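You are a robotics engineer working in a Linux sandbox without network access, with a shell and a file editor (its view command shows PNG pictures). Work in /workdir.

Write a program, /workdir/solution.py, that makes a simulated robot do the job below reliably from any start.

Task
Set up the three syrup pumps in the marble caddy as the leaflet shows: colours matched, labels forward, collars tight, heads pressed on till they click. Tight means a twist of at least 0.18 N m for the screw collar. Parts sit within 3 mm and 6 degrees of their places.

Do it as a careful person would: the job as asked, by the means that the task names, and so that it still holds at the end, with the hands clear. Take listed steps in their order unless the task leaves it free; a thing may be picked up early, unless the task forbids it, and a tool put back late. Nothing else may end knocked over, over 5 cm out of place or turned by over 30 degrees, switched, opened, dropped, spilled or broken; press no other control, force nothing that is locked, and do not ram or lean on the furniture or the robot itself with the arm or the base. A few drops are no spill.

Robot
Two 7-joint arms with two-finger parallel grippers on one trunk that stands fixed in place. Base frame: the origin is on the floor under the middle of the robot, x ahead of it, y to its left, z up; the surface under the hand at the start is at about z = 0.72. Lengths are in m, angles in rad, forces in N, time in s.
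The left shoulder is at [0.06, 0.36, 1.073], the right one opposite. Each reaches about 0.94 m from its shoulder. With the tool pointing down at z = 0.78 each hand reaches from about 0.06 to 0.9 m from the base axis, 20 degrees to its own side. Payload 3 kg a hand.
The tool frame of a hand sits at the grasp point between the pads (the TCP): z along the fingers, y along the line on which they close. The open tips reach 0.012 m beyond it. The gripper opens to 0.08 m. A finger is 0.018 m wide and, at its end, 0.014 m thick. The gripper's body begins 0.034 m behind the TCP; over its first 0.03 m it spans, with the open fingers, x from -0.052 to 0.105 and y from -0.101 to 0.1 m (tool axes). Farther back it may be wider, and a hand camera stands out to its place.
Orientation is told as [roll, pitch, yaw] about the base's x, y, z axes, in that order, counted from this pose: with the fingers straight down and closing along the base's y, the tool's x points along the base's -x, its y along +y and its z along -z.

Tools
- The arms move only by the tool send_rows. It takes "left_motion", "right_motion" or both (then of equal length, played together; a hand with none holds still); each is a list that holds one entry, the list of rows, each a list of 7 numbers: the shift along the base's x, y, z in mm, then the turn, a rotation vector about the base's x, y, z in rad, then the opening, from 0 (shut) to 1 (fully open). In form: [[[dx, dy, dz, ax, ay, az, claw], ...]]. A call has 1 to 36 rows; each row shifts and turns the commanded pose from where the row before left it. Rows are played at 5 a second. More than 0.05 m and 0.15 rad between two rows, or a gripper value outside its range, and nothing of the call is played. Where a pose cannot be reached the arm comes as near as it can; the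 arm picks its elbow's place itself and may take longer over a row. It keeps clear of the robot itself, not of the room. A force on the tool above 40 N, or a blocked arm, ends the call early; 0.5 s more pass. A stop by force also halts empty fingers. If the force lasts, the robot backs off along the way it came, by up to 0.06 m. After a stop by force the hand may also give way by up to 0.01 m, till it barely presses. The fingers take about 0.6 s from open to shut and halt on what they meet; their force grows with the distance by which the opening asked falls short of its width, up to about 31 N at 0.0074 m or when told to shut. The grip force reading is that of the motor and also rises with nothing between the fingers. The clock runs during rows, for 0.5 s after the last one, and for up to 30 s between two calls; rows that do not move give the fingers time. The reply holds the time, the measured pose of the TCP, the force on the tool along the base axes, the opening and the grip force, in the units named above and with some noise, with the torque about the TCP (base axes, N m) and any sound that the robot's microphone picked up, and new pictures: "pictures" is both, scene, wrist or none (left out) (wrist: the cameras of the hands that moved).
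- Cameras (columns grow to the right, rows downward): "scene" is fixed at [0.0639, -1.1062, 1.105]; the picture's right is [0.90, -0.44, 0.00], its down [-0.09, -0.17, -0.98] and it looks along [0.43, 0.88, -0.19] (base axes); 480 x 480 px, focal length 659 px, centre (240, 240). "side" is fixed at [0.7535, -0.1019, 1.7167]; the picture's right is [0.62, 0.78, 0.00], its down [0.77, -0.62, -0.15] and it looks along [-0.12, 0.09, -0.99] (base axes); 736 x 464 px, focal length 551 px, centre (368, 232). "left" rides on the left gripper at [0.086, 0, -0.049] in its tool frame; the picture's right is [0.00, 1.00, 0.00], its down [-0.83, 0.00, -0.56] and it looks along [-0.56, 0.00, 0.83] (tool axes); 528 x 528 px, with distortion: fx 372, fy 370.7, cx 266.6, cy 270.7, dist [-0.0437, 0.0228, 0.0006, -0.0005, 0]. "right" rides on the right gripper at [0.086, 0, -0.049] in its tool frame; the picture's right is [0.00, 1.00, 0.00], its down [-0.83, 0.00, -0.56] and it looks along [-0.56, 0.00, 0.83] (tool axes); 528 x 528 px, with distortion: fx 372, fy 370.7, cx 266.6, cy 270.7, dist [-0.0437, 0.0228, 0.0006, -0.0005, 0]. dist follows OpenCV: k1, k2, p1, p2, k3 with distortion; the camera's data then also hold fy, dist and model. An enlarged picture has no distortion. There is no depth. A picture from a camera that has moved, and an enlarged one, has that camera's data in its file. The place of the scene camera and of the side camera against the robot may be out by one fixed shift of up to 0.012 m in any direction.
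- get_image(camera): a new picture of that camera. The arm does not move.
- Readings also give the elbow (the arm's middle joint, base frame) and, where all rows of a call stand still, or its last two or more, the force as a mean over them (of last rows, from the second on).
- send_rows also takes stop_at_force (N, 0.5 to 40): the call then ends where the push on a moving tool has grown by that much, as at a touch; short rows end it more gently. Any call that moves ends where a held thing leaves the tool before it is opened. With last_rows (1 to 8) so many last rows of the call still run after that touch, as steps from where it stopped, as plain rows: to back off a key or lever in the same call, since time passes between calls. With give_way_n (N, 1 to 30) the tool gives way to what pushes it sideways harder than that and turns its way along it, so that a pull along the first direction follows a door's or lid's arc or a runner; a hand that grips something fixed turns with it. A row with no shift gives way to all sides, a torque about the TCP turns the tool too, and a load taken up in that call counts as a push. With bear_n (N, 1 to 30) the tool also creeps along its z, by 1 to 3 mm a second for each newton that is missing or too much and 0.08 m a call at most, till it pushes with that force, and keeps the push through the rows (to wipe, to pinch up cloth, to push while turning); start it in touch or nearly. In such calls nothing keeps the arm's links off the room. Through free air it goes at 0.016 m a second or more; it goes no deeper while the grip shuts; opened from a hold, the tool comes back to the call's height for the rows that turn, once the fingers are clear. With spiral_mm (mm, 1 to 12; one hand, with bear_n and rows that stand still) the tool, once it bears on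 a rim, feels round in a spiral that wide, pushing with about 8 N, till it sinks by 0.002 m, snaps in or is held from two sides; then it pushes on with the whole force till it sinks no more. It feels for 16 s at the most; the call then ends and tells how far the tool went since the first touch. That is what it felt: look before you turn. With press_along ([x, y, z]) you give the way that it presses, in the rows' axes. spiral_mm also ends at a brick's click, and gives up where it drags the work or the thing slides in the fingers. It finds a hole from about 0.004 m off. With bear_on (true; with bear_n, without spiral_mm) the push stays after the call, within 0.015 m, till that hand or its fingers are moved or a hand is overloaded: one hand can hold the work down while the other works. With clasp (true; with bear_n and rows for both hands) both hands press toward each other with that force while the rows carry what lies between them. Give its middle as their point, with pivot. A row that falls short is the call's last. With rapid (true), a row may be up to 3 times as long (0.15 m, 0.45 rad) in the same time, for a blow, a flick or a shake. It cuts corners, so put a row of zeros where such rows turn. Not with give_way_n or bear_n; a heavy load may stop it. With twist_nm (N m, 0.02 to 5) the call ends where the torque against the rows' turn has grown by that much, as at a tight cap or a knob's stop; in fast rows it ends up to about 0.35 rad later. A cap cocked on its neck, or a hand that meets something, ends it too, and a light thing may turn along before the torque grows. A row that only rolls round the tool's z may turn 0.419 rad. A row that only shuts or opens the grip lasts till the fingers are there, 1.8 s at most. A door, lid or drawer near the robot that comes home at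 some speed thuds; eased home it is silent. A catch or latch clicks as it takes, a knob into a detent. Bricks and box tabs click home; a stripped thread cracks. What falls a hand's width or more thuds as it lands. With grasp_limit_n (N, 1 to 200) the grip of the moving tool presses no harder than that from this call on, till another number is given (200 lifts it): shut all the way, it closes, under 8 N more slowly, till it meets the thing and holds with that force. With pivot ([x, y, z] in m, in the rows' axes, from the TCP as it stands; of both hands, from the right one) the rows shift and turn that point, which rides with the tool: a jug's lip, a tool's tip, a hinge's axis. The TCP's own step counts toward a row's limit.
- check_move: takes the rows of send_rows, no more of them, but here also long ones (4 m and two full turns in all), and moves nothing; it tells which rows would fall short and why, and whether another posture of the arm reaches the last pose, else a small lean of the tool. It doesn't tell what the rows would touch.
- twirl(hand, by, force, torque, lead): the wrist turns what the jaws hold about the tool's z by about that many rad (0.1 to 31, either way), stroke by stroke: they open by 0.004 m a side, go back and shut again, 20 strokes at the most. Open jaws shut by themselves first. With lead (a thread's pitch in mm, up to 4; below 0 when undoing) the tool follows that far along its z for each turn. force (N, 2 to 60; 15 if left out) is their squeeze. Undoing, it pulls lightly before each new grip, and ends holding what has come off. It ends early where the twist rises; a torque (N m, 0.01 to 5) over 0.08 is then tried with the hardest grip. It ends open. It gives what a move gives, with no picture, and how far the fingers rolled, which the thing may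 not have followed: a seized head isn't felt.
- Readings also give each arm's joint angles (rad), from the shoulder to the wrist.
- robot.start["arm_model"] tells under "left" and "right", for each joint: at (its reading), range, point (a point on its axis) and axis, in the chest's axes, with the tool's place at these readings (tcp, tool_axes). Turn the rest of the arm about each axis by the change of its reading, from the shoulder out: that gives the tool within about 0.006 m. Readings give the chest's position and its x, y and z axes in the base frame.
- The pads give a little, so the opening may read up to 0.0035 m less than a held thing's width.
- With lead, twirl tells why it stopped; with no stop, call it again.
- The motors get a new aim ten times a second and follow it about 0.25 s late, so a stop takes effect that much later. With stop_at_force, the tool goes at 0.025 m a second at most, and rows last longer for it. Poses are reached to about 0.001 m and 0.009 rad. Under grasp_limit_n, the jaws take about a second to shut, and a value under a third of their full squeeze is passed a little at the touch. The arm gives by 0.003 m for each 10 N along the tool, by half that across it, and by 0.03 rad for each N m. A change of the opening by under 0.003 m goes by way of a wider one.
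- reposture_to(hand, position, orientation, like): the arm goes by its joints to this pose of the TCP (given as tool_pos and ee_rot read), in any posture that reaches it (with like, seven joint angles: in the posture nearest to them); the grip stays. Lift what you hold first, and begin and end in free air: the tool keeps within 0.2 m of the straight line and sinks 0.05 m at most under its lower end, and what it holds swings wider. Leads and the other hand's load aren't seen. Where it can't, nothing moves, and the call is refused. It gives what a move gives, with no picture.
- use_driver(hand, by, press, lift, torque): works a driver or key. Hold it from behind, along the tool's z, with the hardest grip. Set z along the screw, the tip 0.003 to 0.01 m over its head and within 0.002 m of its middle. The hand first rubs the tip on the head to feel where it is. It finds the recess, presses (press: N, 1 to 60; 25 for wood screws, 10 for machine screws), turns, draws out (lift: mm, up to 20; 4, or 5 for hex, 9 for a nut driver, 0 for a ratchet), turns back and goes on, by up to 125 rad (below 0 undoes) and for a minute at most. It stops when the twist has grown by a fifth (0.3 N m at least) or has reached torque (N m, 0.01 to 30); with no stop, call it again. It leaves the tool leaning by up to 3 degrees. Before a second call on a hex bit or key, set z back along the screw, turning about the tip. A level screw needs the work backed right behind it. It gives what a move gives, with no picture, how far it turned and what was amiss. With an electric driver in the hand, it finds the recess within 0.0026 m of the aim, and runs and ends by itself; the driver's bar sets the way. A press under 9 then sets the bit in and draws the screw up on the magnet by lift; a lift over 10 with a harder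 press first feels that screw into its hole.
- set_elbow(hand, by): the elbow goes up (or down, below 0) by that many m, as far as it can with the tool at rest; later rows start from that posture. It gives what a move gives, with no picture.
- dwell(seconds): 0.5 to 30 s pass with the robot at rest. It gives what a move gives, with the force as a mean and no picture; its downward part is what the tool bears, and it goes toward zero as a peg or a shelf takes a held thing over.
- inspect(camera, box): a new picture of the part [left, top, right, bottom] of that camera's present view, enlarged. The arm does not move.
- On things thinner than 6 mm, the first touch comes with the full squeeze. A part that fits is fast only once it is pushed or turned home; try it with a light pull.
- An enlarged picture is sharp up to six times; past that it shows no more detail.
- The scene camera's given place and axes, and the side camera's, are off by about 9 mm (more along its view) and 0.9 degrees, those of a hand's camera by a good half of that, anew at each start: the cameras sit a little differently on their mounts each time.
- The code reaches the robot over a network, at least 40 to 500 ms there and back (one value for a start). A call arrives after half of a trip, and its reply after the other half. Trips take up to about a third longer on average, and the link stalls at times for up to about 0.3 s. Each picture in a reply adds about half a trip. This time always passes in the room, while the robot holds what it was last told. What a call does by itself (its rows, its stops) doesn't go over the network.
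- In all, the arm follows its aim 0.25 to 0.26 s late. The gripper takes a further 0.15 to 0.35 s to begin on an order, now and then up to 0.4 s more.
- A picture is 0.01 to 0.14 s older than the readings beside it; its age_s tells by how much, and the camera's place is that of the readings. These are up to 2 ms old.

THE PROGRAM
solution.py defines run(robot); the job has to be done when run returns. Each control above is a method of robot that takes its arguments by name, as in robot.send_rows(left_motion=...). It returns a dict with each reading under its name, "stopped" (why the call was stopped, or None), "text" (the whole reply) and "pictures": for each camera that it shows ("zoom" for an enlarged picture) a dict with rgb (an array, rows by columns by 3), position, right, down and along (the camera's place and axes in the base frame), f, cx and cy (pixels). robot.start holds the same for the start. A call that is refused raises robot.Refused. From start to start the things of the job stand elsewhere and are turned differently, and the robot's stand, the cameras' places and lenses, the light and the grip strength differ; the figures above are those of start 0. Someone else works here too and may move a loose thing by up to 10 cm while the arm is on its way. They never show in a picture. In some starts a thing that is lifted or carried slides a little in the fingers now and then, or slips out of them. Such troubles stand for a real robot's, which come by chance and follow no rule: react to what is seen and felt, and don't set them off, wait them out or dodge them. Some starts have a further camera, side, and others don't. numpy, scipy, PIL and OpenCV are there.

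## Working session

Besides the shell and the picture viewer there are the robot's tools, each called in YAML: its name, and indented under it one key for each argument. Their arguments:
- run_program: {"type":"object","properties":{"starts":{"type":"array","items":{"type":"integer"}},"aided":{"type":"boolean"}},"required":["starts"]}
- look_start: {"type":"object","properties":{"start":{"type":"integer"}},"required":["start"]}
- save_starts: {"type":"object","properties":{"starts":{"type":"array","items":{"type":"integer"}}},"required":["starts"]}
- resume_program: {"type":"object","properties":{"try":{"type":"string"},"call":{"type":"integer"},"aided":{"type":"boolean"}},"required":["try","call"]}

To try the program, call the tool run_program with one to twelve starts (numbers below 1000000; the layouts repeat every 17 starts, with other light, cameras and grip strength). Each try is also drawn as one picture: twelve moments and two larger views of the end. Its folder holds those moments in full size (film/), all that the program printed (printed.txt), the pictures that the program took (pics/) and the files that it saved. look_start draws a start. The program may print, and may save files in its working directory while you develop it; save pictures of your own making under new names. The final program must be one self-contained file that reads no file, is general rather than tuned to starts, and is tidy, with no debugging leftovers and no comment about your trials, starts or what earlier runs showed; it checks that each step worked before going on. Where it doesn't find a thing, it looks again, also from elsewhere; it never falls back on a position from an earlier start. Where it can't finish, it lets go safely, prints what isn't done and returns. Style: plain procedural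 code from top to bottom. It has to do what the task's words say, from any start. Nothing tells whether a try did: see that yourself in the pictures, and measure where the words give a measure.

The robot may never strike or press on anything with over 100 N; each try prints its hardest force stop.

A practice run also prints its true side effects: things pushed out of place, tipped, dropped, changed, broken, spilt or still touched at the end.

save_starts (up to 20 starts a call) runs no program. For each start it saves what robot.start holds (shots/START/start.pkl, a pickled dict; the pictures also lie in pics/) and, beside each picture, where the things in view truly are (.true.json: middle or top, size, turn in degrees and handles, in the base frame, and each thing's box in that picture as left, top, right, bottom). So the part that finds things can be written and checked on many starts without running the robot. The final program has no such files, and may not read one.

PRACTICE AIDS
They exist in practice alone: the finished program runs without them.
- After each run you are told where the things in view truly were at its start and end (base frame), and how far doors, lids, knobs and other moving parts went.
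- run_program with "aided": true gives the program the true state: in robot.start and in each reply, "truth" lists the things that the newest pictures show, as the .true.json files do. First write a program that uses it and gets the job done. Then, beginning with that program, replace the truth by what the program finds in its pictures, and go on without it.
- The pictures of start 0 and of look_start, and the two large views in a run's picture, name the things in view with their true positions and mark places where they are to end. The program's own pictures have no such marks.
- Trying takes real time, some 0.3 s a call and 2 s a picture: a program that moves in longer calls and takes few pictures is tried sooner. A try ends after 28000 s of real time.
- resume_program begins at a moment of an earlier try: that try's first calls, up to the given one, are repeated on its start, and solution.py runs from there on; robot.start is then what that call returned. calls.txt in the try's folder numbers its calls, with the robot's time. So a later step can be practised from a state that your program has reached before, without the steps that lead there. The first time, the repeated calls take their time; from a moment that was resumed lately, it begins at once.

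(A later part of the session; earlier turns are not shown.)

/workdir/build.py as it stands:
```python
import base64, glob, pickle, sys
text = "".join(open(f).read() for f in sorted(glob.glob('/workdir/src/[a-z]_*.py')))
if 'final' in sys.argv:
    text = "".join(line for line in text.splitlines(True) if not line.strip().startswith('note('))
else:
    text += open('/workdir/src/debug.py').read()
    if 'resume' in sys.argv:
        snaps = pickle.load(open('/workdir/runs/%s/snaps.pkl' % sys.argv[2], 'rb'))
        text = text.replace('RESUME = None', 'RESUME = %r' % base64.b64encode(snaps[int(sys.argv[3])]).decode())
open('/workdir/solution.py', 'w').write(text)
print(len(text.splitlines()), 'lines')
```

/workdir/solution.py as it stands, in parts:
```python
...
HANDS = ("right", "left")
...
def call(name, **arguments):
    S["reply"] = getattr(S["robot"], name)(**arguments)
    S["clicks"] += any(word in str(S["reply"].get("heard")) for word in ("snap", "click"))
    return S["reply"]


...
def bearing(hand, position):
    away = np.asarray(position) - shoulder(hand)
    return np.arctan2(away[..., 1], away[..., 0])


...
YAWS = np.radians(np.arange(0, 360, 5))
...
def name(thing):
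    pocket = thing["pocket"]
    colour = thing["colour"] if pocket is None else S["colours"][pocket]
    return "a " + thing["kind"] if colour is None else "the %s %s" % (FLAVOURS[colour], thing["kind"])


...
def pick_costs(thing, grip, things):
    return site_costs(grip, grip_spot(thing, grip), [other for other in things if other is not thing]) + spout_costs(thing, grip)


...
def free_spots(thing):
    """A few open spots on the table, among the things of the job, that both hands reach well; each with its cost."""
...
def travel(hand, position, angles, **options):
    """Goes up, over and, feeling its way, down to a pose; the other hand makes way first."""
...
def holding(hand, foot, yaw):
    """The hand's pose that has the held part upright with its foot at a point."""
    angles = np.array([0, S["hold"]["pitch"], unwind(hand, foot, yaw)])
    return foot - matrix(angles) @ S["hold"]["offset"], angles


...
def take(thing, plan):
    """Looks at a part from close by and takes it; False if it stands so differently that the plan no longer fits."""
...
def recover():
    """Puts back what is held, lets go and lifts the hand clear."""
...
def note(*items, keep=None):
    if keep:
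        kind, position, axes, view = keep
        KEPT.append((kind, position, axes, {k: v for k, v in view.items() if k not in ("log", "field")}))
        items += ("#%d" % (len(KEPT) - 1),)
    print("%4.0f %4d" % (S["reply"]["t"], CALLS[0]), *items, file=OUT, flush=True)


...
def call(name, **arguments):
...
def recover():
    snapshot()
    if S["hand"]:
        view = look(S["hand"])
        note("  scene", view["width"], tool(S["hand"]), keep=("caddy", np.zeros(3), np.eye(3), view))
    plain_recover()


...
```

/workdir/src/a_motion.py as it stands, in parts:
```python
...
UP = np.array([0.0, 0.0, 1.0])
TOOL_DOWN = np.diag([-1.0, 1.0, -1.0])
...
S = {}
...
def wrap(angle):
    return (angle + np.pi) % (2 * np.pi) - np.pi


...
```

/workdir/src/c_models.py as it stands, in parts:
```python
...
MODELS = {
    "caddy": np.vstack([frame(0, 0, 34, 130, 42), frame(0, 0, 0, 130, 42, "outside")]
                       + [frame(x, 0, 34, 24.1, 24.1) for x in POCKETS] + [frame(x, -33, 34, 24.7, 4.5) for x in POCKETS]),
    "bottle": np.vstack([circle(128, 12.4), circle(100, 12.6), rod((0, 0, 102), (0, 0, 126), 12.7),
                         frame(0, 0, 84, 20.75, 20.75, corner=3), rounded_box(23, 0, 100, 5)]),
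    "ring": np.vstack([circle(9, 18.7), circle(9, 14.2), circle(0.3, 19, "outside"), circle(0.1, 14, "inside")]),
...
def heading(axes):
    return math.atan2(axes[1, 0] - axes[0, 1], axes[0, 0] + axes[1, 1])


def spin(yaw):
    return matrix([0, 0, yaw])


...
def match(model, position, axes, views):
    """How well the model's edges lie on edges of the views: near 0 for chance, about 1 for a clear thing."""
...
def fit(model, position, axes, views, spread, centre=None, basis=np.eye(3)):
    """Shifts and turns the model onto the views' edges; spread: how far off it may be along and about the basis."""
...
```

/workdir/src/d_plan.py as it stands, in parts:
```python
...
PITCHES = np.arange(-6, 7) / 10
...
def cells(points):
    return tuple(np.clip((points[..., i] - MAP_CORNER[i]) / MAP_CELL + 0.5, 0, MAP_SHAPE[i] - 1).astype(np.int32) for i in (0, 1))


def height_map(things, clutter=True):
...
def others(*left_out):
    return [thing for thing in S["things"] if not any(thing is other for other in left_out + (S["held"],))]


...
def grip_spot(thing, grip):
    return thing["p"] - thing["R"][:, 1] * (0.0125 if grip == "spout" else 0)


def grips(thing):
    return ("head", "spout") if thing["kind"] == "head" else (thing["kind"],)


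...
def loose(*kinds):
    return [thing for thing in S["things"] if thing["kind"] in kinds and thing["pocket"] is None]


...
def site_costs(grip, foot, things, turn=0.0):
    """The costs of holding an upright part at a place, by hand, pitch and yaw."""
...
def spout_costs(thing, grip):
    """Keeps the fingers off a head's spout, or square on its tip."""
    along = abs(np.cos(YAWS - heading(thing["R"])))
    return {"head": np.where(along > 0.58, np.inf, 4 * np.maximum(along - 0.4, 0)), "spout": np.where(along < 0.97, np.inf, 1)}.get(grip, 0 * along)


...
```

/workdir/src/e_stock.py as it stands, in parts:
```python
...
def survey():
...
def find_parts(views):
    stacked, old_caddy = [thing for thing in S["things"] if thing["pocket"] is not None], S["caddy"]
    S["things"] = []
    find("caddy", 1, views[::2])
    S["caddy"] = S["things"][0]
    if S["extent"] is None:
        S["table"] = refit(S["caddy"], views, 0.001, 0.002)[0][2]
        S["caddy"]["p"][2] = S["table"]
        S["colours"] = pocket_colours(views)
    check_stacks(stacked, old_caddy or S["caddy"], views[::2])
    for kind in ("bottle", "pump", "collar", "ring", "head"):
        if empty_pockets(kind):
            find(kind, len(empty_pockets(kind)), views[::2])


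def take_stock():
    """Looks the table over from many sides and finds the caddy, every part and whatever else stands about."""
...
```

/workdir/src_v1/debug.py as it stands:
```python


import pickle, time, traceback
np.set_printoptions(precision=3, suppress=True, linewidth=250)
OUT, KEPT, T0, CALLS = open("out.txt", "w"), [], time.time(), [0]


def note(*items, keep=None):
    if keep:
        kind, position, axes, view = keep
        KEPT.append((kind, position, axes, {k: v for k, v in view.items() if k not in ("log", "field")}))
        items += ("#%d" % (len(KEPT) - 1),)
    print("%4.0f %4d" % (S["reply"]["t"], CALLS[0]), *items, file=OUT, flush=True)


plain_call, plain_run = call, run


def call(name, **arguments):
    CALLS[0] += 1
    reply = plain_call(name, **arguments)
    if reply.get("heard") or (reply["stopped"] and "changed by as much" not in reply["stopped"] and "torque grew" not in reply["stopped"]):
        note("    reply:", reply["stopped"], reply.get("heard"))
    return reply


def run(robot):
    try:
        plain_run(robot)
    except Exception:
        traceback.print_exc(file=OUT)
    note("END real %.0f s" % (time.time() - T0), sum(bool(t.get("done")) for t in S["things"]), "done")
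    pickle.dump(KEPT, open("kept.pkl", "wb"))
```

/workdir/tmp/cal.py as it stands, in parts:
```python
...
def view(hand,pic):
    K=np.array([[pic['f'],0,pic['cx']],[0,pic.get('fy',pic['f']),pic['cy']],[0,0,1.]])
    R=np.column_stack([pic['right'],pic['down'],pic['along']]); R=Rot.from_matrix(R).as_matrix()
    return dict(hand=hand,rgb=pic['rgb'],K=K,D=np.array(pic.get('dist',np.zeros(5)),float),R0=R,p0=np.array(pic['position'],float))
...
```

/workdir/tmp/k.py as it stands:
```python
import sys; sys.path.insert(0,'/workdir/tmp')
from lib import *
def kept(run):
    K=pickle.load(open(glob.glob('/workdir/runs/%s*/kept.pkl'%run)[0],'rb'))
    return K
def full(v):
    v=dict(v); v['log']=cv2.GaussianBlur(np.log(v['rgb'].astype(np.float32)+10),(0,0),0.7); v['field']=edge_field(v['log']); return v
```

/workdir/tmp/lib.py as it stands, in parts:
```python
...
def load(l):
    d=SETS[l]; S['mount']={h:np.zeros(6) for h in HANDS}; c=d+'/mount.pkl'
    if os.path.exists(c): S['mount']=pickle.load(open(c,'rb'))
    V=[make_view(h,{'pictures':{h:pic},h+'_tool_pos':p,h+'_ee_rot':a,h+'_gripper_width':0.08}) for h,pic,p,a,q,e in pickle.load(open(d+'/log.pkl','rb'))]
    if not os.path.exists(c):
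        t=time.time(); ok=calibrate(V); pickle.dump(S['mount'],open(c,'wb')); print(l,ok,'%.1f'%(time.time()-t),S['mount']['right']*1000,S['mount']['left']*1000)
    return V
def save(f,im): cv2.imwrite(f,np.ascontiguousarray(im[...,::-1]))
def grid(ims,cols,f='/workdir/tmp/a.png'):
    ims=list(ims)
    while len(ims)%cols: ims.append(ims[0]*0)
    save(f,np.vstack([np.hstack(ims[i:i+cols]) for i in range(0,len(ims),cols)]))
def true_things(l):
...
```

```bash
cd /workdir/tmp && cat > t33.py <<'E'
from k import *
import zlib
def snap(run,call):
    sn=pickle.load(open(glob.glob('/workdir/runs/%s*/snaps.pkl'%run)[0],'rb'))
    S.update(pickle.loads(zlib.decompress(sn[call]))); return sorted(sn)
def mapimg(box=(0.35,1.0,-0.6,0.45),k=3):
    top=height_map(others()); (r0,c0),(r1,c1)=[[int(v) for v in cells(np.array(p))] for p in ((box[0],box[2]),(box[1],box[3]))]
    im=cv2.applyColorMap(np.clip((top[r0:r1,c0:c1]-0.71)/0.25*255,0,255).astype(np.uint8),cv2.COLORMAP_TURBO)[::-1,::-1,::-1]
    return cv2.resize(im,None,fx=k,fy=k,interpolation=cv2.INTER_NEAREST)
if __name__=='__main__':
    print(snap(sys.argv[1],int(sys.argv[2])))
    save('a.png',mapimg(k=2))
    for t in loose('head'):
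        for g in grips(t):
            c=site_costs(g,grip_spot(t,g),others(t)); s=spout_costs(t,g)
            print(t['p'],g,np.degrees(heading(t['R'])))
            for i,p in enumerate(PITCHES): print('%4.1f'%p,''.join('.' if v==np.inf else str(min(int(v),9)) for v in c[0,i]))
            print('    ',''.join('.' if v==np.inf else str(min(int(v),9)) for v in s))
E
export OMP_NUM_THREADS=1 OPENBLAS_NUM_THREADS=1; python t33.py 026_start55 732; grep transfer ../runs/026_start55/out.txt | cut -c1-220 | head -24
```

```text
[0, 48, 71, 75, 97, 135, 163, 200, 236, 271, 309, 347, 391, 435, 462, 508, 538, 582, 629, 671, 704, 732, 734, 779, 781, 829, 831, 883, 885, 933, 935, 988]
[ 0.68 -0.32  0.72] head 125.43746443703094
-0.6 ........................................................................
-0.5 ........................................................................
-0.4 .....................................................33222..............
-0.3 .....................................................55544..............
-0.2 ........................................................................
-0.1 ........................................................................
 0.0 ........................................................................
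 0.1 ........................................................................
 0.2 ........................................................................
 0.3 ........................................................................
 0.4 ........................................................................
 0.5 ........................................................................
 0.6 ........................................................................
     000000000000000.....................000000000000000.....................
[ 0.68 -0.32  0.72] spout 125.43746443703094
-0.6 ........................................................................
-0.5 ........................................................................
-0.4 .....................................................655522.............
-0.3 .....................................................55542..............
-0.2 .....................................................54444..............
-0.1 ........................................................................
 0.0 ........................................................................
 0.1 ........................................................................
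 0.2 ........................................................................
 0.3 ........................................................................
 0.4 ........................................................................
 0.5 ........................................................................
 0.6 ........................................................................
     .......................11111...............................11111........
 130   48 transfer the chocolate bottle [ 0.765 -0.019  0.72 ] {'cost': 1.07, 'hand': 'right', 'pitch': -0.2, 'grip': 'bottle', 'pick_yaw': 0.52, 'place_yaw': 1.22, 'spot': [0.41, -0.14, 0.72]}
 213   71 transfer a head [ 0.784 -0.086  0.72 ] {'cost': 4.18, 'hand': 'right', 'pitch': -0.1, 'grip': 'head', 'pick_yaw': 0.0, 'place_yaw': 0.52, 'spot': [0.41, 0.04, 0.72]}
 235   75 transfer a head [ 0.784 -0.086  0.72 ] {'cost': 4.5, 'hand': 'right', 'pitch': -0.1, 'grip': 'head', 'pick_yaw': 0.0, 'place_yaw': 0.35, 'spot': [0.41, 0.04, 0.72]}
 288   97 transfer the caramel bottle [0.499 0.109 0.72 ] {'cost': -0.34, 'hand': 'right', 'pitch': 0.0, 'grip': 'bottle', 'pick_yaw': 0.0, 'place_yaw': None, 'pocket': 1}
 351  135 transfer the chocolate bottle [ 0.409 -0.139  0.72 ] {'cost': -0.38, 'hand': 'right', 'pitch': 0.0, 'grip': 'bottle', 'pick_yaw': 0.87, 'place_yaw': None, 'pocket': 0}
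 398  163 transfer the vanilla bottle [0.727 0.056 0.72 ] {'cost': 0.2, 'hand': 'left', 'pitch': 0.0, 'grip': 'bottle', 'pick_yaw': 4.1, 'place_yaw': None, 'pocket': 2}
 470  200 transfer the vanilla ring [ 0.539 -0.23   0.72 ] {'cost': 0.0, 'hand': 'right', 'pitch': 0.0, 'grip': 'ring', 'pick_yaw': 1.05, 'place_yaw': 1.22, 'pocket': 2}
 535  236 transfer the caramel ring [ 0.454 -0.024  0.72 ] {'cost': -0.4, 'hand': 'right', 'pitch': 0.0, 'grip': 'ring', 'pick_yaw': 1.48, 'place_yaw': 1.31, 'pocket': 1}
 590  271 transfer the chocolate ring [0.697 0.16  0.72 ] {'cost': 2.23, 'hand': 'left', 'pitch': 0.0, 'grip': 'ring', 'pick_yaw': 1.4, 'place_yaw': 4.97, 'pocket': 0}
 664  309 transfer a pump [0.704 0.252 0.728] {'cost': 0.25, 'hand': 'left', 'pitch': 0.0, 'grip': 'pump', 'pick_yaw': 5.76, 'place_yaw': 4.8, 'pocket': 2}
 732  347 transfer a pump [0.574 0.255 0.728] {'cost': 0.12, 'hand': 'left', 'pitch': 0.0, 'grip': 'pump', 'pick_yaw': 5.85, 'place_yaw': 4.97, 'pocket': 0}
 802  391 transfer a pump [0.639 0.254 0.728] {'cost': 0.13, 'hand': 'left', 'pitch': 0.0, 'grip': 'pump', 'pick_yaw': 6.2, 'place_yaw': 4.89, 'pocket': 1}
 874  435 transfer a collar [ 0.468 -0.25   0.72 ] {'cost': 0.0, 'hand': 'right', 'pitch': 0.0, 'grip': 'collar', 'pick_yaw': 1.05, 'place_yaw': 1.22, 'pocket': 2}
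1040  508 transfer a collar [ 0.705 -0.211  0.72 ] {'cost': 0.14, 'hand': 'right', 'pitch': 0.0, 'grip': 'collar', 'pick_yaw': 0.0, 'place_yaw': 1.13, 'pocket': 0}
1204  582 transfer a collar [ 0.638 -0.205  0.72 ] {'cost': 0.34, 'hand': 'right', 'pitch': -0.1, 'grip': 'collar', 'pick_yaw': 2.01, 'place_yaw': 1.13, 'pocket': 1}
1379  671 transfer a head [0.41  0.042 0.72 ] {'cost': -0.36, 'hand': 'right', 'pitch': 0.0, 'grip': 'head', 'pick_yaw': 1.22, 'place_yaw': None, 'pocket': 2}
1442  704 transfer a head [ 0.809 -0.224  0.72 ] {'cost': 4.03, 'hand': 'right', 'pitch': -0.1, 'grip': 'head', 'pick_yaw': 0.0, 'place_yaw': None, 'pocket': 0}
1502  732 transfer a head [ 0.677 -0.319  0.72 ] {'cost': inf, 'hand': 'right', 'pitch': -0.6, 'grip': 'head', 'pick_yaw': 0.0, 'place_yaw': None, 'pocket': 1}
1636  779 transfer a head [ 0.677 -0.319  0.72 ] {'cost': inf, 'hand': 'right', 'pitch': -0.6, 'grip': 'head', 'pick_yaw': 0.0, 'place_yaw': None, 'pocket': 1}
1803  829 transfer a head [ 0.677 -0.319  0.72 ] {'cost': inf, 'hand': 'right', 'pitch': -0.6, 'grip': 'head', 'pick_yaw': 0.0, 'place_yaw': None, 'pocket': 1}
1980  883 transfer a head [ 0.678 -0.318  0.72 ] {'cost': inf, 'hand': 'right', 'pitch': -0.6, 'grip': 'head', 'pick_yaw': 0.0, 'place_yaw': None, 'pocket': 1}
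2146  933 transfer a head [ 0.677 -0.319  0.72 ] {'cost': inf, 'hand': 'right', 'pitch': -0.6, 'grip': 'head', 'pick_yaw': 0.0, 'place_yaw': None, 'pocket': 1}
2325  988 transfer a head [ 0.677 -0.319  0.72 ] {'cost': inf, 'hand': 'right', 'pitch': -0.6, 'grip': 'head', 'pick_yaw': 0.0, 'place_yaw': None, 'pocket': 1}
```

View /workdir/tmp/a.png

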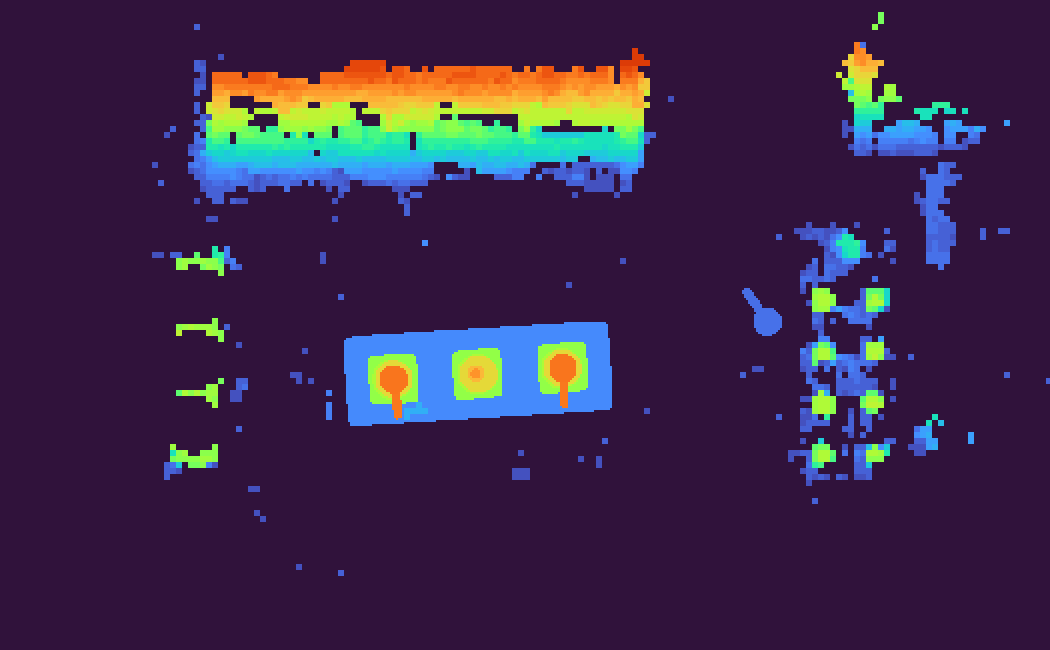

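```bash
cd /workdir/tmp && cat t32.py; ls ../runs/026_start55; cat truth.py; cat t22.py
```

```text
from k import *
D=[]
for d in sorted(glob.glob('/workdir/runs/024_start*')):
    l=int(d.split('start')[1])%17; T=[t for t in true_things(l) if t['kind']=='head']
    for i,(kind,p,R,v) in enumerate(pickle.load(open(d+'/kept.pkl','rb'))):
        if kind=='head' and v['width']>0.035 and p[2]<0.73:
            t=min(T,key=lambda t:np.linalg.norm(t['p']-p))
            if np.linalg.norm(t['p']-p)<0.003 and abs(wrap(t['yaw']-heading(R)))<0.2: D.append((d[-2:],i,p,R,v,t))
pickle.dump(D,open('heads.pkl','wb'))
print(len(D))
print(' '.join('%s#%d:%.1f'%(d,i,np.degrees(wrap(heading(R)-t['yaw']))) for d,i,p,R,v,t in D))
print(np.mean([p-t['p'] for d,i,p,R,v,t in D],0)*1000,np.std([p-t['p'] for d,i,p,R,v,t in D],0)*1000)
calls.txt
film
film.png
kept.pkl
out.txt
pics
printed.txt
snaps.pkl
solution.py
import json,glob,numpy as np
def truth(s):
    T={}
    for f in glob.glob(f'/workdir/shots/{s%17}/pics/*.true.json'):
        for t in json.load(open(f))['things']:
            T[(t['name'],tuple(t['centre']))]=t
    return [T[k] for k in sorted(T)]
from k import *
# usage: run idx[+idx] ... ; overlays
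run=sys.argv[1]; K=kept(run); ims=[]
half=float(os.environ.get('HALF',0)) or None
for a in sys.argv[2:]:
    if a.startswith('r'): K=kept(a[1:]); continue
    items=[]
    for i in map(int,a.split('+')):
        kind,p,R,v=K[i]
        M=LIFTED_PUMP if (kind=='pump' and v['width']<0.016) else NEAR_PUMP if kind=='pump' else MODELS[kind]
        if not items: v0=v
        else:
            if kind=='caddy': M=M[np.linalg.norm((p+M[:,:3]@R.T/1000-items[0][1])[:,:2],axis=1)<0.045]
            if kind=='bottle': M=MOUTH
        items.append((M,p,R))
    ims.append(overlay(v0,items,size=int(os.environ.get('SIZE',640)),half=half))
grid(ims,int(os.environ.get('COLS',3)))
```

```bash
cd /workdir/tmp && cat > t34.py <<'E'
from k import *
import re
ims=[]
for d in sorted(glob.glob('/workdir/runs/02[46]_start*')):
    l=int(d.split('start')[1])%17; T=[t for t in true_things(l) if t['kind']=='head']
    K=pickle.load(open(d+'/kept.pkl','rb')); last=None; out=''
    for i,(kind,p,R,v) in enumerate(K):
        if kind!='head': continue
        if v['width']>0.035 and p[2]<0.73: last=(p,R,v); 
        elif v['width']<0.03:
            v=full(v); m=MODELS['head']; across=v['tool'][1][:,1]
            turns=np.radians(np.arange(-15,15.1,0.5))
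            sc=np.array([max(match(m,p+across*s+UP*z,spin(a)@R,[v]) for s in (-0.0004,0,0.0004) for z in (-0.0005,0,0.0005)) for a in turns])
            f=fit(m,p,R,[v],[0.0005,0.0005,0.0005,0,0,0.1])
            if last is not None:
                t=min(T,key=lambda t:np.linalg.norm(t['p']-last[0]))
                e=np.degrees(wrap(heading(last[1])-t['yaw'])) if np.linalg.norm(t['p']-last[0])<0.003 else np.nan
                ty=heading(last[2]['tool'][1]@TOOL_DOWN)
                out+='\n%s #%d rel %6.1f pre-err %4.1f:'%(d[-2:],i,np.degrees(wrap(heading(last[1])-ty)),e); last=None
            out+='  turn %4.1f (%.2f/%.2f) fit %4.1f'%(np.degrees(turns[sc.argmax()]),sc.max(),sc[30],np.degrees(wrap(heading(f[1])-heading(R))))
        else:
            m=re.search(r'#%d\n.*placed \S.*\] (\S+)'%i,open(d+'/out.txt').read())
            if m: out+='   placed '+m.group(1)
    print(out,end='')
E
export OMP_NUM_THREADS=1 OPENBLAS_NUM_THREADS=1; python t34.py
```

```text
48 #103 rel  128.5 pre-err  0.2:  turn  1.5 (1.24/1.23) fit  1.7  turn  1.0 (1.23/1.20) fit  0.8   placed -0.8
48 #117 rel -122.4 pre-err  nan:  turn -2.5 (1.16/1.11) fit -2.3  turn  2.0 (1.05/1.01) fit -2.1   placed 0.1
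48 #124 rel -118.8 pre-err  nan:  turn -3.5 (1.18/1.14) fit -3.3  turn -3.5 (1.15/1.10) fit -3.4   placed -1.0
49 #93 rel  -56.8 pre-err -0.2:  turn -2.5 (1.18/1.11) fit -1.9  turn -1.5 (1.21/1.16) fit -1.9   placed -0.0
49 #100 rel  130.0 pre-err  0.4:  turn 15.0 (1.10/1.09) fit -0.4  turn  2.5 (1.10/1.08) fit  1.5  turn  8.5 (1.10/1.08) fit  1.3   placed -0.2
49 #109 rel   49.3 pre-err -0.7:  turn -15.0 (1.14/1.08) fit  3.9  turn -15.0 (1.12/1.08) fit  3.7   placed 2.1
50 #100 rel -130.6 pre-err  0.4:  turn -5.0 (0.95/0.91) fit  1.2  turn -10.0 (1.00/0.97) fit  1.9  turn -12.0 (1.04/0.99) fit  1.3   placed 0.2
50 #108 rel  -73.1 pre-err -1.1:  turn  0.0 (1.08/1.08) fit  0.1  turn  0.0 (1.14/1.14) fit  0.3  turn  0.0 (1.13/1.13) fit -0.2   placed -0.7
50 #116 rel  131.5 pre-err  1.3:  turn 13.5 (1.15/1.12) fit -1.9  turn 15.0 (1.14/1.11) fit  0.7   placed -2.1
52 #121 rel   90.9 pre-err -2.3:  turn  3.0 (1.14/1.12) fit  3.1  turn -2.0 (1.08/1.06) fit  3.1   placed 0.6
52 #128 rel   50.8 pre-err -0.9:  turn -8.5 (1.23/1.22) fit -3.9  turn  0.0 (1.22/1.22) fit -3.8   placed -0.5
52 #136 rel   48.3 pre-err -1.6:  turn  1.0 (0.96/0.95) fit  3.4
52 #140 rel  -79.7 pre-err  nan:  turn -3.0 (1.12/1.02) fit -1.4  turn -2.0 (1.12/1.09) fit -2.7  turn -2.0 (1.10/1.08) fit -2.7   placed -2.1
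59 #92 rel -101.2 pre-err -0.3:  turn -2.0 (1.09/1.02) fit -1.5  turn -1.5 (1.05/0.97) fit -1.3   placed 0.0
59 #99 rel  125.7 pre-err  0.8:  turn 15.0 (1.03/1.01) fit -1.5  turn -0.5 (1.06/1.06) fit -1.6   placed -1.5
59 #106 rel -109.8 pre-err  0.5:  turn  1.0 (0.96/0.93) fit -3.8  turn  2.0 (1.00/0.94) fit -4.2   placed -0.3
62 #6 rel   51.3 pre-err -0.7:  turn -15.0 (0.98/0.97) fit -0.3
62 #106 rel -106.1 pre-err  nan:  turn -4.0 (0.76/0.71) fit  0.3  turn -3.0 (0.85/0.83) fit  0.5   placed -0.9
62 #113 rel  129.4 pre-err -0.3:  turn -0.5 (1.13/1.11) fit  0.3  turn  0.0 (1.11/1.11) fit  0.3  turn  0.5 (1.11/1.10) fit  0.3   placed -0.5
62 #122 rel -113.2 pre-err -1.2:  turn  2.5 (0.85/0.75) fit  2.9  turn -4.0 (0.87/0.79) fit  2.9   placed 0.2
51 #95 rel   94.4 pre-err  0.3:  turn  3.0 (0.96/0.92) fit  2.1  turn  2.0 (1.01/0.93) fit  1.7   placed -0.4
51 #102 rel   79.8 pre-err -0.1:  turn  0.0 (1.07/1.07) fit  0.1  turn  0.0 (1.10/1.10) fit  0.3   placed -1.5
51 #109 rel  -83.7 pre-err -1.5:  turn  1.0 (0.85/0.84) fit  0.5  turn  1.5 (0.87/0.86) fit  0.6   placed 2.0
53 #110 rel  115.1 pre-err -0.5:  turn  1.0 (1.16/1.14) fit  1.0  turn  0.0 (1.22/1.22) fit  0.8   placed 0.2
53 #117 rel   84.0 pre-err -0.9:  turn  0.0 (1.21/1.21) fit -1.0  turn -1.5 (1.22/1.20) fit -0.4  turn -1.0 (1.22/1.20) fit -0.7   placed -0.5
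53 #125 rel  101.6 pre-err  0.5:  turn -0.5 (1.08/1.04) fit  0.8  turn -1.0 (1.11/1.09) fit -1.3   placed -0.5
54 #105 rel   71.8 pre-err -0.3:  turn -1.0 (1.09/1.08) fit -0.4  turn -1.0 (1.06/1.03) fit -0.7   placed 0.1
54 #112 rel  -66.6 pre-err -1.3:  turn  0.0 (1.10/1.10) fit -0.9  turn  0.0 (1.02/1.02) fit -1.5  turn  0.5 (1.03/1.02) fit -1.0   placed -0.3
54 #120 rel   82.2 pre-err  2.0:  turn -2.5 (1.19/1.05) fit -2.6  turn -2.5 (1.18/1.03) fit -2.7  turn -3.0 (1.18/1.02) fit -2.7   placed -2.6
55 #7 rel  -61.2 pre-err -0.2:  turn -2.0 (0.92/0.88) fit -2.3
55 #105 rel -110.1 pre-err  nan:  turn  1.0 (1.00/0.96) fit  1.4  turn -3.0 (0.99/0.94) fit  1.4   placed -0.6
55 #112 rel   70.9 pre-err -0.8:  turn 14.5 (1.06/0.96) fit  5.6  turn -15.0 (0.98/0.91) fit  5.5   placed 3.3
56 #98 rel  109.7 pre-err  0.5:  turn -2.5 (1.05/1.00) fit -2.4  turn 14.5 (1.06/1.03) fit  0.6   placed -1.0
56 #105 rel  114.3 pre-err  0.1:  turn  2.0 (1.02/0.99) fit -2.1  turn 14.5 (1.07/1.03) fit -1.3  turn  0.5 (1.05/1.05) fit  0.2   placed -0.1
56 #117 rel -111.9 pre-err  nan:  turn -2.5 (1.08/1.03) fit -2.3  turn -2.0 (1.04/1.01) fit -2.2  turn -1.5 (0.98/0.95) fit -1.9   placed -0.7
57 #10 rel -107.7 pre-err -3.0:  turn  5.5 (1.09/1.05) fit  4.5
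57 #115 rel  -94.9 pre-err  nan:  turn  0.0 (1.07/1.07) fit  0.7  turn  0.0 (0.96/0.96) fit  0.1   placed -0.5
57 #122 rel -111.8 pre-err  0.5:  turn -3.5 (1.13/1.07) fit -2.5  turn -3.5 (1.12/1.06) fit -2.7   placed -0.2
57 #130 rel  -68.3 pre-err  0.6:  turn -1.0 (1.23/1.19) fit -1.1  turn -1.0 (1.06/1.05) fit -1.1   placed -1.1
78 #2 rel  113.9 pre-err  0.6:  turn 14.5 (1.11/1.10) fit -0.1
78 #98 rel  112.6 pre-err  nan:  turn 12.5 (1.13/1.09) fit -0.9  turn 13.0 (1.10/1.09) fit -1.0   placed -1.2
78 #105 rel   70.7 pre-err  0.4:  turn  0.5 (1.14/1.13) fit  0.6  turn -14.0 (1.13/1.11) fit  0.6   placed -1.4
78 #113 rel -104.9 pre-err  1.4:  turn -0.5 (1.07/1.04) fit -1.0  turn -1.0 (1.10/1.05) fit -1.1   placed -0.3
```

```bash
cd /workdir/tmp && export OMP_NUM_THREADS=1 OPENBLAS_NUM_THREADS=1; SIZE=400 COLS=4 HALF=170 python t22.py 026_start55 111 112 114 116 r026_start78 98 105 113 r024_start49 109 r024_start50 100 r026_start56 105 r024_start62 106 122
```

```text
(no output)
```

View /workdir/tmp/a.png

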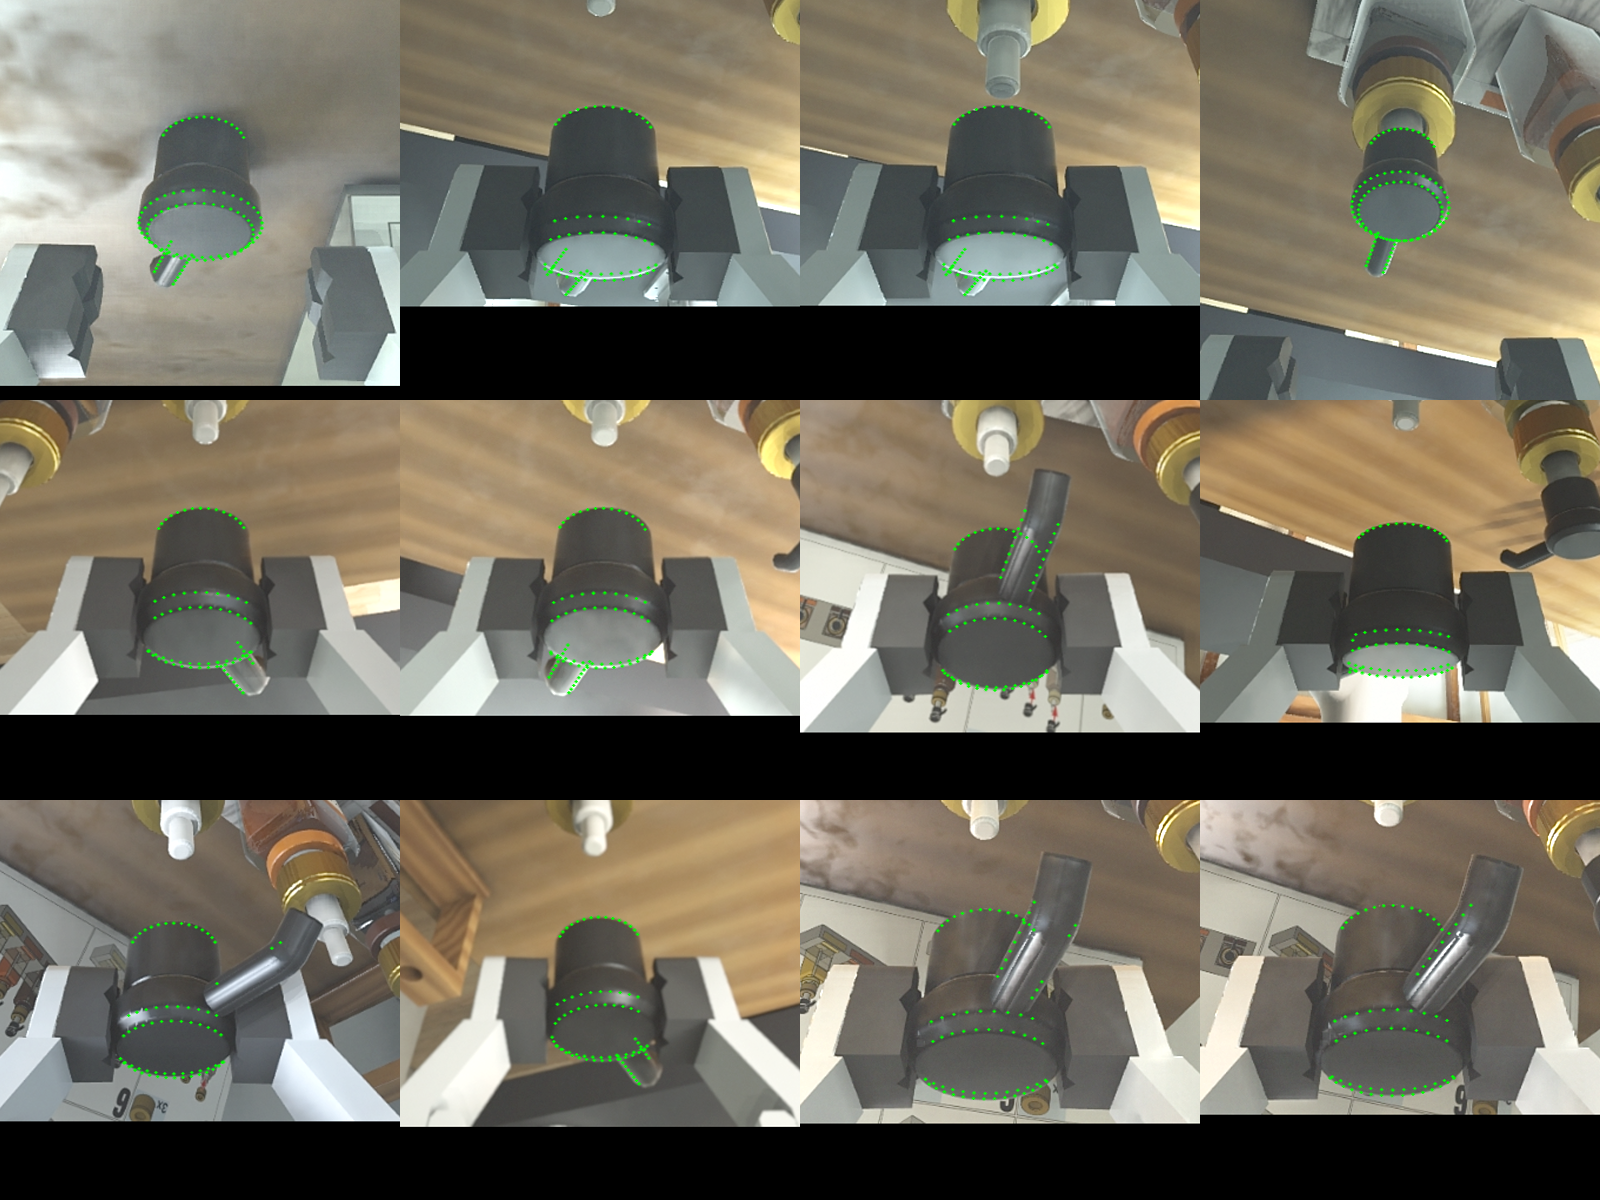

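```bash
cd /workdir && python - <<'E'
import re
p='src/e_stock.py'; s=open(p).read()
s=s.replace('''    S["caddy"] = S["things"][0]
    if S["extent"] is None:
''','''    S["caddy"] = S["things"][0]
    if stacked and S["caddy"]["R"][:, 0] @ old_caddy["R"][:, 0] < 0:
        S["caddy"]["R"] = S["caddy"]["R"] @ spin(np.pi)
    if S["extent"] is None:
''')
open(p,'w').write(s)
p='build.py'; s=open(p).read()
s=s.replace("open('/workdir/solution.py', 'w')","if 'exp' in sys.argv:\n    text += open(sys.argv[-1]).read()\nopen('/workdir/solution.py', 'w')")
open(p,'w').write(s)
E
cat > tmp/x1.py <<'E'


def drop_part(thing, rng):
    kind = thing["kind"]
    picks = pick_costs(thing, kind, others()) + (PITCHES[:, None] / 0.3) ** 2
    h, i, j = np.unravel_index(picks.argmin(), picks.shape)
    if picks.min() > 6:
        return
    plan = {"hand": HANDS[h], "pitch": PITCHES[i], "grip": kind, "pick_yaw": YAWS[j]}
    if not (take(thing, plan) or take(thing, plan)):
        return
    hand = HANDS[h]
    spot = free_spots(dict(thing, kind="ring", p=np.array([0.5, 0, 0.72])))[0][0]
    height = rng.uniform(0.09, 0.22)
    way = spin(rng.uniform(0, 6.28))[:, 0]
    speed = rng.choice([0.0, 0.012, 0.025])
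    position, angles = holding(hand, spot + UP * height - way * speed * 5, bearing(hand, spot))
    travel(hand, position, angles)
    width = S["reply"][hand + "_gripper_width"]
    S["claw"][hand] = (width + 0.006) / 0.08
    reply = call("send_rows", **{hand + "_motion": [[[*(way * speed * 1000).tolist(), 0, 0, 0, 0.0 if n < 1 else S["claw"][hand]] for n in range(7)]]}, pictures="none")
    note("DROP", name(thing), spot, height, speed, reply["stopped"], reply.get("heard"))
    call("dwell", seconds=2.0)
    S["held"] = None
    thing.update(p=spot, R=np.eye(3), kind="bottle" if kind == "pump" else "head")


def do_job():
    take_stock()
    rng = np.random.default_rng(int(S["reply"]["t"] * 100))
    for thing in loose("collar", "head", "ring") + loose("pump"):
        try:
            drop_part(thing, rng)
        except Trouble as trouble:
            note("TROUBLE", trouble)
            recover()
    views = survey()
    pickle.dump(([{k: v for k, v in view.items() if k not in ("log", "field")} for view in views], {k: v for k, v in S.items() if k not in ("robot", "reply")}), open("views.pkl", "wb"))
E
python build.py exp tmp/x1.py
```

```text
1566 lines
```

run_program:
  starts: [0,8,15,5]
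  aided: true

```text
start 0: the program ran to its end; ended at 803 s after 286 calls; force stops 0; side effects: none; picture: runs/027_start0/film.png
truly, at the start (base frame, m): marble syrup caddy middle [0.655, -0.055, 0.737], turned -90.0 degrees; square chocolate bottle middle [0.67, 0.138, 0.784], turned 92.0 degrees; brown neck ring middle [0.467, -0.108, 0.724], turned -105.0 degrees; syrup pump middle [0.58, 0.203, 0.801], turned -90.0 degrees; square caramel bottle middle [0.754, 0.022, 0.784], turned 0.0 degrees; orange neck ring middle [0.54, -0.068, 0.724], turned -141.0 degrees; syrup pump middle [0.645, 0.203, 0.801], turned -90.0 degrees; square vanilla bottle middle [0.503, 0.114, 0.784], turned 60.0 degrees; yellow neck ring middle [0.775, -0.147, 0.724], turned 0.0 degrees; syrup pump middle [0.71, 0.203, 0.801], turned -90.0 degrees; screw collar middle [0.697, -0.318, 0.729], turned -134.0 degrees; pump head middle [0.591, -0.331, 0.732], turned 15.0 degrees; screw collar middle [0.561, -0.241, 0.729], turned -19.0 degrees; pump head middle [0.459, -0.273, 0.732], turned 94.0 degrees; screw collar middle [0.522, 0.002, 0.729], turned -136.0 degrees; pump head middle [0.673, -0.231, 0.732], turned 18.0 degrees
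truly, at the end (base frame, m): marble syrup caddy middle [0.655, -0.055, 0.737], turned -90.0 degrees; square chocolate bottle middle [0.67, 0.138, 0.784], turned 92.0 degrees; brown neck ring middle [0.458, -0.056, 0.724], turned -159.0 degrees; syrup pump middle [0.36, 0.13, 0.729], turned 145.0 degrees; square caramel bottle middle [0.754, 0.022, 0.784], turned 0.0 degrees; orange neck ring middle [0.536, -0.025, 0.724], turned -119.0 degrees; syrup pump middle [0.525, -0.299, 0.729], turned -75.0 degrees; square vanilla bottle middle [0.503, 0.114, 0.784], turned 60.0 degrees; yellow neck ring middle [0.413, 0.06, 0.724], turned 66.0 degrees; syrup pump middle [0.562, 0.034, 0.745], turned -63.0 degrees; screw collar middle [0.505, -0.208, 0.729], turned -17.0 degrees; pump head middle [0.562, -0.143, 0.732], turned 106.0 degrees; screw collar middle [0.562, -0.236, 0.729], turned -124.0 degrees; pump head middle [0.45, -0.287, 0.732], turned 107.0 degrees; screw collar middle [0.454, 0.029, 0.729], turned -178.0 degrees; pump head middle [0.446, -0.095, 0.732], turned -126.0 degrees
not done: the bottle in pocket 1
not done: the bottle in pocket 2
not done: the bottle in pocket 3
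not done: the ring in pocket 1
not done: the ring in pocket 2
not done: the ring in pocket 3
not done: the pump in pocket 1
not done: the pump in pocket 2
not done: the pump in pocket 3
not done: the collar in pocket 1
not done: the collar in pocket 2
not done: the collar in pocket 3
not done: the head in pocket 1
not done: the head in pocket 2
not done: the head in pocket 3

start 8: the program ran to its end; ended at 768 s after 314 calls; force stops 0; side effects: none; picture: runs/027_start8/film.png
truly, at the start (base frame, m): marble syrup caddy middle [0.629, -0.034, 0.737], turned -94.0 degrees; square chocolate bottle middle [0.764, 0.027, 0.784], turned -132.0 degrees; brown neck ring middle [0.52, -0.012, 0.724], turned -66.0 degrees; syrup pump middle [0.497, 0.197, 0.801], turned -91.0 degrees; square caramel bottle middle [0.395, -0.016, 0.784], turned -69.0 degrees; orange neck ring middle [0.63, -0.259, 0.724], turned -22.0 degrees; syrup pump middle [0.562, 0.197, 0.801], turned -91.0 degrees; square vanilla bottle middle [0.408, 0.122, 0.784], turned 117.0 degrees; yellow neck ring middle [0.75, -0.146, 0.724], turned -160.0 degrees; syrup pump middle [0.627, 0.196, 0.801], turned -91.0 degrees; screw collar middle [0.522, -0.197, 0.729], turned 86.0 degrees; pump head middle [0.448, -0.304, 0.732], turned 60.0 degrees; screw collar middle [0.599, -0.344, 0.729], turned 105.0 degrees; pump head middle [0.751, -0.284, 0.732], turned 165.0 degrees; screw collar middle [0.715, -0.353, 0.729], turned 12.0 degrees; pump head middle [0.434, -0.106, 0.732], turned -11.0 degrees
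truly, at the end (base frame, m): marble syrup caddy middle [0.629, -0.034, 0.737], turned -94.0 degrees; square chocolate bottle middle [0.764, 0.027, 0.784], turned -132.0 degrees; brown neck ring middle [0.504, -0.033, 0.724], turned -84.0 degrees; syrup pump middle [0.496, 0.198, 0.801], turned -90.0 degrees; square caramel bottle middle [0.395, -0.016, 0.784], turned -69.0 degrees; orange neck ring middle [0.494, -0.106, 0.724], turned -49.0 degrees; syrup pump middle [0.399, -0.295, 0.729], turned -66.0 degrees; square vanilla bottle middle [0.408, 0.122, 0.784], turned 117.0 degrees; yellow neck ring middle [0.515, 0.077, 0.724], turned -96.0 degrees; syrup pump middle [0.496, 0.029, 0.729], turned 54.0 degrees; screw collar middle [0.488, -0.214, 0.729], turned 42.0 degrees; pump head middle [0.44, -0.31, 0.732], turned 76.0 degrees; screw collar middle [0.65, -0.363, 0.729], turned 103.0 degrees; pump head middle [0.56, -0.319, 0.732], turned 82.0 degrees; screw collar middle [0.438, -0.17, 0.729], turned 118.0 degrees; pump head middle [0.385, -0.134, 0.732], turned -83.0 degrees
not done: the bottle in pocket 1
not done: the bottle in pocket 2
not done: the bottle in pocket 3
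not done: the ring in pocket 1
not done: the ring in pocket 2
not done: the ring in pocket 3
not done: the pump in pocket 1
not done: the pump in pocket 2
not done: the pump in pocket 3
not done: the collar in pocket 1
not done: the collar in pocket 2
not done: the collar in pocket 3
not done: the head in pocket 1
not done: the head in pocket 2
not done: the head in pocket 3

start 15: the program ran to its end; ended at 814 s after 305 calls; force stops 0; side effects: none; picture: runs/027_start15/film.png
truly, at the start (base frame, m): marble syrup caddy middle [0.619, -0.014, 0.737], turned -92.0 degrees; square chocolate bottle middle [0.73, 0.031, 0.784], turned 96.0 degrees; brown neck ring middle [0.471, 0.184, 0.724], turned 91.0 degrees; syrup pump middle [0.552, 0.252, 0.801], turned -92.0 degrees; square caramel bottle middle [0.737, -0.036, 0.784], turned 171.0 degrees; orange neck ring middle [0.745, -0.125, 0.724], turned 137.0 degrees; syrup pump middle [0.617, 0.25, 0.801], turned -92.0 degrees; square vanilla bottle middle [0.43, 0.0, 0.784], turned -90.0 degrees; yellow neck ring middle [0.524, 0.044, 0.724], turned 24.0 degrees; syrup pump middle [0.682, 0.247, 0.801], turned -92.0 degrees; screw collar middle [0.672, -0.183, 0.729], turned 17.0 degrees; pump head middle [0.362, -0.054, 0.732], turned -90.0 degrees; screw collar middle [0.765, -0.211, 0.729], turned -157.0 degrees; pump head middle [0.505, -0.172, 0.732], turned 13.0 degrees; screw collar middle [0.605, -0.215, 0.729], turned -90.0 degrees; pump head middle [0.852, -0.299, 0.732], turned 60.0 degrees
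truly, at the end (base frame, m): marble syrup caddy middle [0.619, -0.014, 0.737], turned -92.0 degrees; square chocolate bottle middle [0.73, 0.031, 0.784], turned 96.0 degrees; brown neck ring middle [0.465, -0.223, 0.724], turned 131.0 degrees; syrup pump middle [0.323, 0.225, 0.729], turned 60.0 degrees; square caramel bottle middle [0.737, -0.036, 0.784], turned 171.0 degrees; orange neck ring middle [0.48, -0.139, 0.724], turned 78.0 degrees; syrup pump middle [0.55, 0.003, 0.75], turned 159.0 degrees; square vanilla bottle middle [0.43, 0.0, 0.784], turned -90.0 degrees; yellow neck ring middle [0.553, 0.07, 0.724], turned 14.0 degrees; syrup pump middle [0.341, 0.07, 0.729], turned -69.0 degrees; screw collar middle [0.354, 0.223, 0.729], turned 2.0 degrees; pump head middle [0.387, -0.152, 0.729], turned 48.0 degrees; screw collar middle [0.416, -0.159, 0.729], turned 176.0 degrees; pump head middle [0.5, -0.27, 0.732], turned -78.0 degrees; screw collar middle [0.368, -0.271, 0.729], turned -132.0 degrees; pump head middle [0.589, -0.182, 0.732], turned 78.0 degrees
not done: the bottle in pocket 1
not done: the bottle in pocket 2
not done: the bottle in pocket 3
not done: the ring in pocket 1
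not done: the ring in pocket 2
not done: the ring in pocket 3
not done: the pump in pocket 1
not done: the pump in pocket 2
not done: the pump in pocket 3
not done: the collar in pocket 1
not done: the collar in pocket 2
not done: the collar in pocket 3
not done: the head in pocket 1
not done: the head in pocket 2
not done: the head in pocket 3

start 5: the program ran to its end; ended at 762 s after 270 calls; force stops 0; side effects: none; picture: runs/027_start5/film.png
truly, at the start (base frame, m): marble syrup caddy middle [0.671, -0.056, 0.737], turned -92.0 degrees; square chocolate bottle middle [0.726, 0.124, 0.784], turned 23.0 degrees; brown neck ring middle [0.577, 0.027, 0.724], turned -137.0 degrees; syrup pump middle [0.581, 0.203, 0.801], turned -92.0 degrees; square caramel bottle middle [0.473, 0.169, 0.784], turned 42.0 degrees; orange neck ring middle [0.54, -0.187, 0.724], turned -147.0 degrees; syrup pump middle [0.646, 0.202, 0.801], turned -92.0 degrees; square vanilla bottle middle [0.784, -0.147, 0.784], turned -52.0 degrees; yellow neck ring middle [0.537, -0.278, 0.724], turned -36.0 degrees; syrup pump middle [0.711, 0.2, 0.801], turned -92.0 degrees; screw collar middle [0.474, 0.062, 0.729], turned 11.0 degrees; pump head middle [0.447, -0.269, 0.732], turned -161.0 degrees; screw collar middle [0.701, -0.258, 0.729], turned 13.0 degrees; pump head middle [0.78, -0.298, 0.732], turned 119.0 degrees; screw collar middle [0.759, -0.035, 0.729], turned 90.0 degrees; pump head middle [0.669, -0.359, 0.732], turned -93.0 degrees
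truly, at the end (base frame, m): marble syrup caddy middle [0.671, -0.056, 0.737], turned -92.0 degrees; square chocolate bottle middle [0.726, 0.124, 0.784], turned 23.0 degrees; brown neck ring middle [0.52, 0.041, 0.724], turned -161.0 degrees; syrup pump middle [0.525, -0.129, 0.729], turned -90.0 degrees; square caramel bottle middle [0.473, 0.169, 0.784], turned 42.0 degrees; orange neck ring middle [0.54, -0.188, 0.724], turned -153.0 degrees; syrup pump middle [0.398, 0.081, 0.729], turned -164.0 degrees; square vanilla bottle middle [0.784, -0.147, 0.784], turned -52.0 degrees; yellow neck ring middle [0.351, 0.043, 0.724], turned -46.0 degrees; syrup pump middle [0.495, -0.333, 0.729], turned 169.0 degrees; screw collar middle [0.404, -0.114, 0.729], turned -45.0 degrees; pump head middle [0.429, -0.234, 0.732], turned 119.0 degrees; screw collar middle [0.451, -0.053, 0.729], turned -42.0 degrees; pump head middle [0.442, -0.158, 0.732], turned 137.0 degrees; screw collar middle [0.775, 0.058, 0.729], turned 79.0 degrees; pump head middle [0.669, -0.359, 0.732], turned -93.0 degrees
not done: the bottle in pocket 1
not done: the bottle in pocket 2
not done: the bottle in pocket 3
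not done: the ring in pocket 1
not done: the ring in pocket 2
not done: the ring in pocket 3
not done: the pump in pocket 1
not done: the pump in pocket 2
not done: the pump in pocket 3
not done: the collar in pocket 1
not done: the collar in pocket 2
not done: the collar in pocket 3
not done: the head in pocket 1
not done: the head in pocket 2
not done: the head in pocket 3
```

```bash
cd /workdir/tmp && export OMP_NUM_THREADS=1 OPENBLAS_NUM_THREADS=1; grep -hE "DROP|TROUBLE" ../runs/027_start*/out.txt | cut -c1-130 | awk '{print $4,$5,$6,$(NF-3),$(NF-2),$(NF-1),$NF}' | head -50 | column -c 200; cat > t35.py <<'E'
from k import *
def dropped(s):
    V,st=pickle.load(open('/workdir/runs/027_start%d/views.pkl'%s,'rb')); S.update(st); return [full(v) for v in V]
if __name__=='__main__':
    ims=[]
    for s in (0,8,15,5):
        V=dropped(s); ims+=[V[0]['rgb'],V[2]['rgb'],V[20]['rgb']]
    grid(ims,4)
E
python t35.py
```

```text
bash: column: command not found
```

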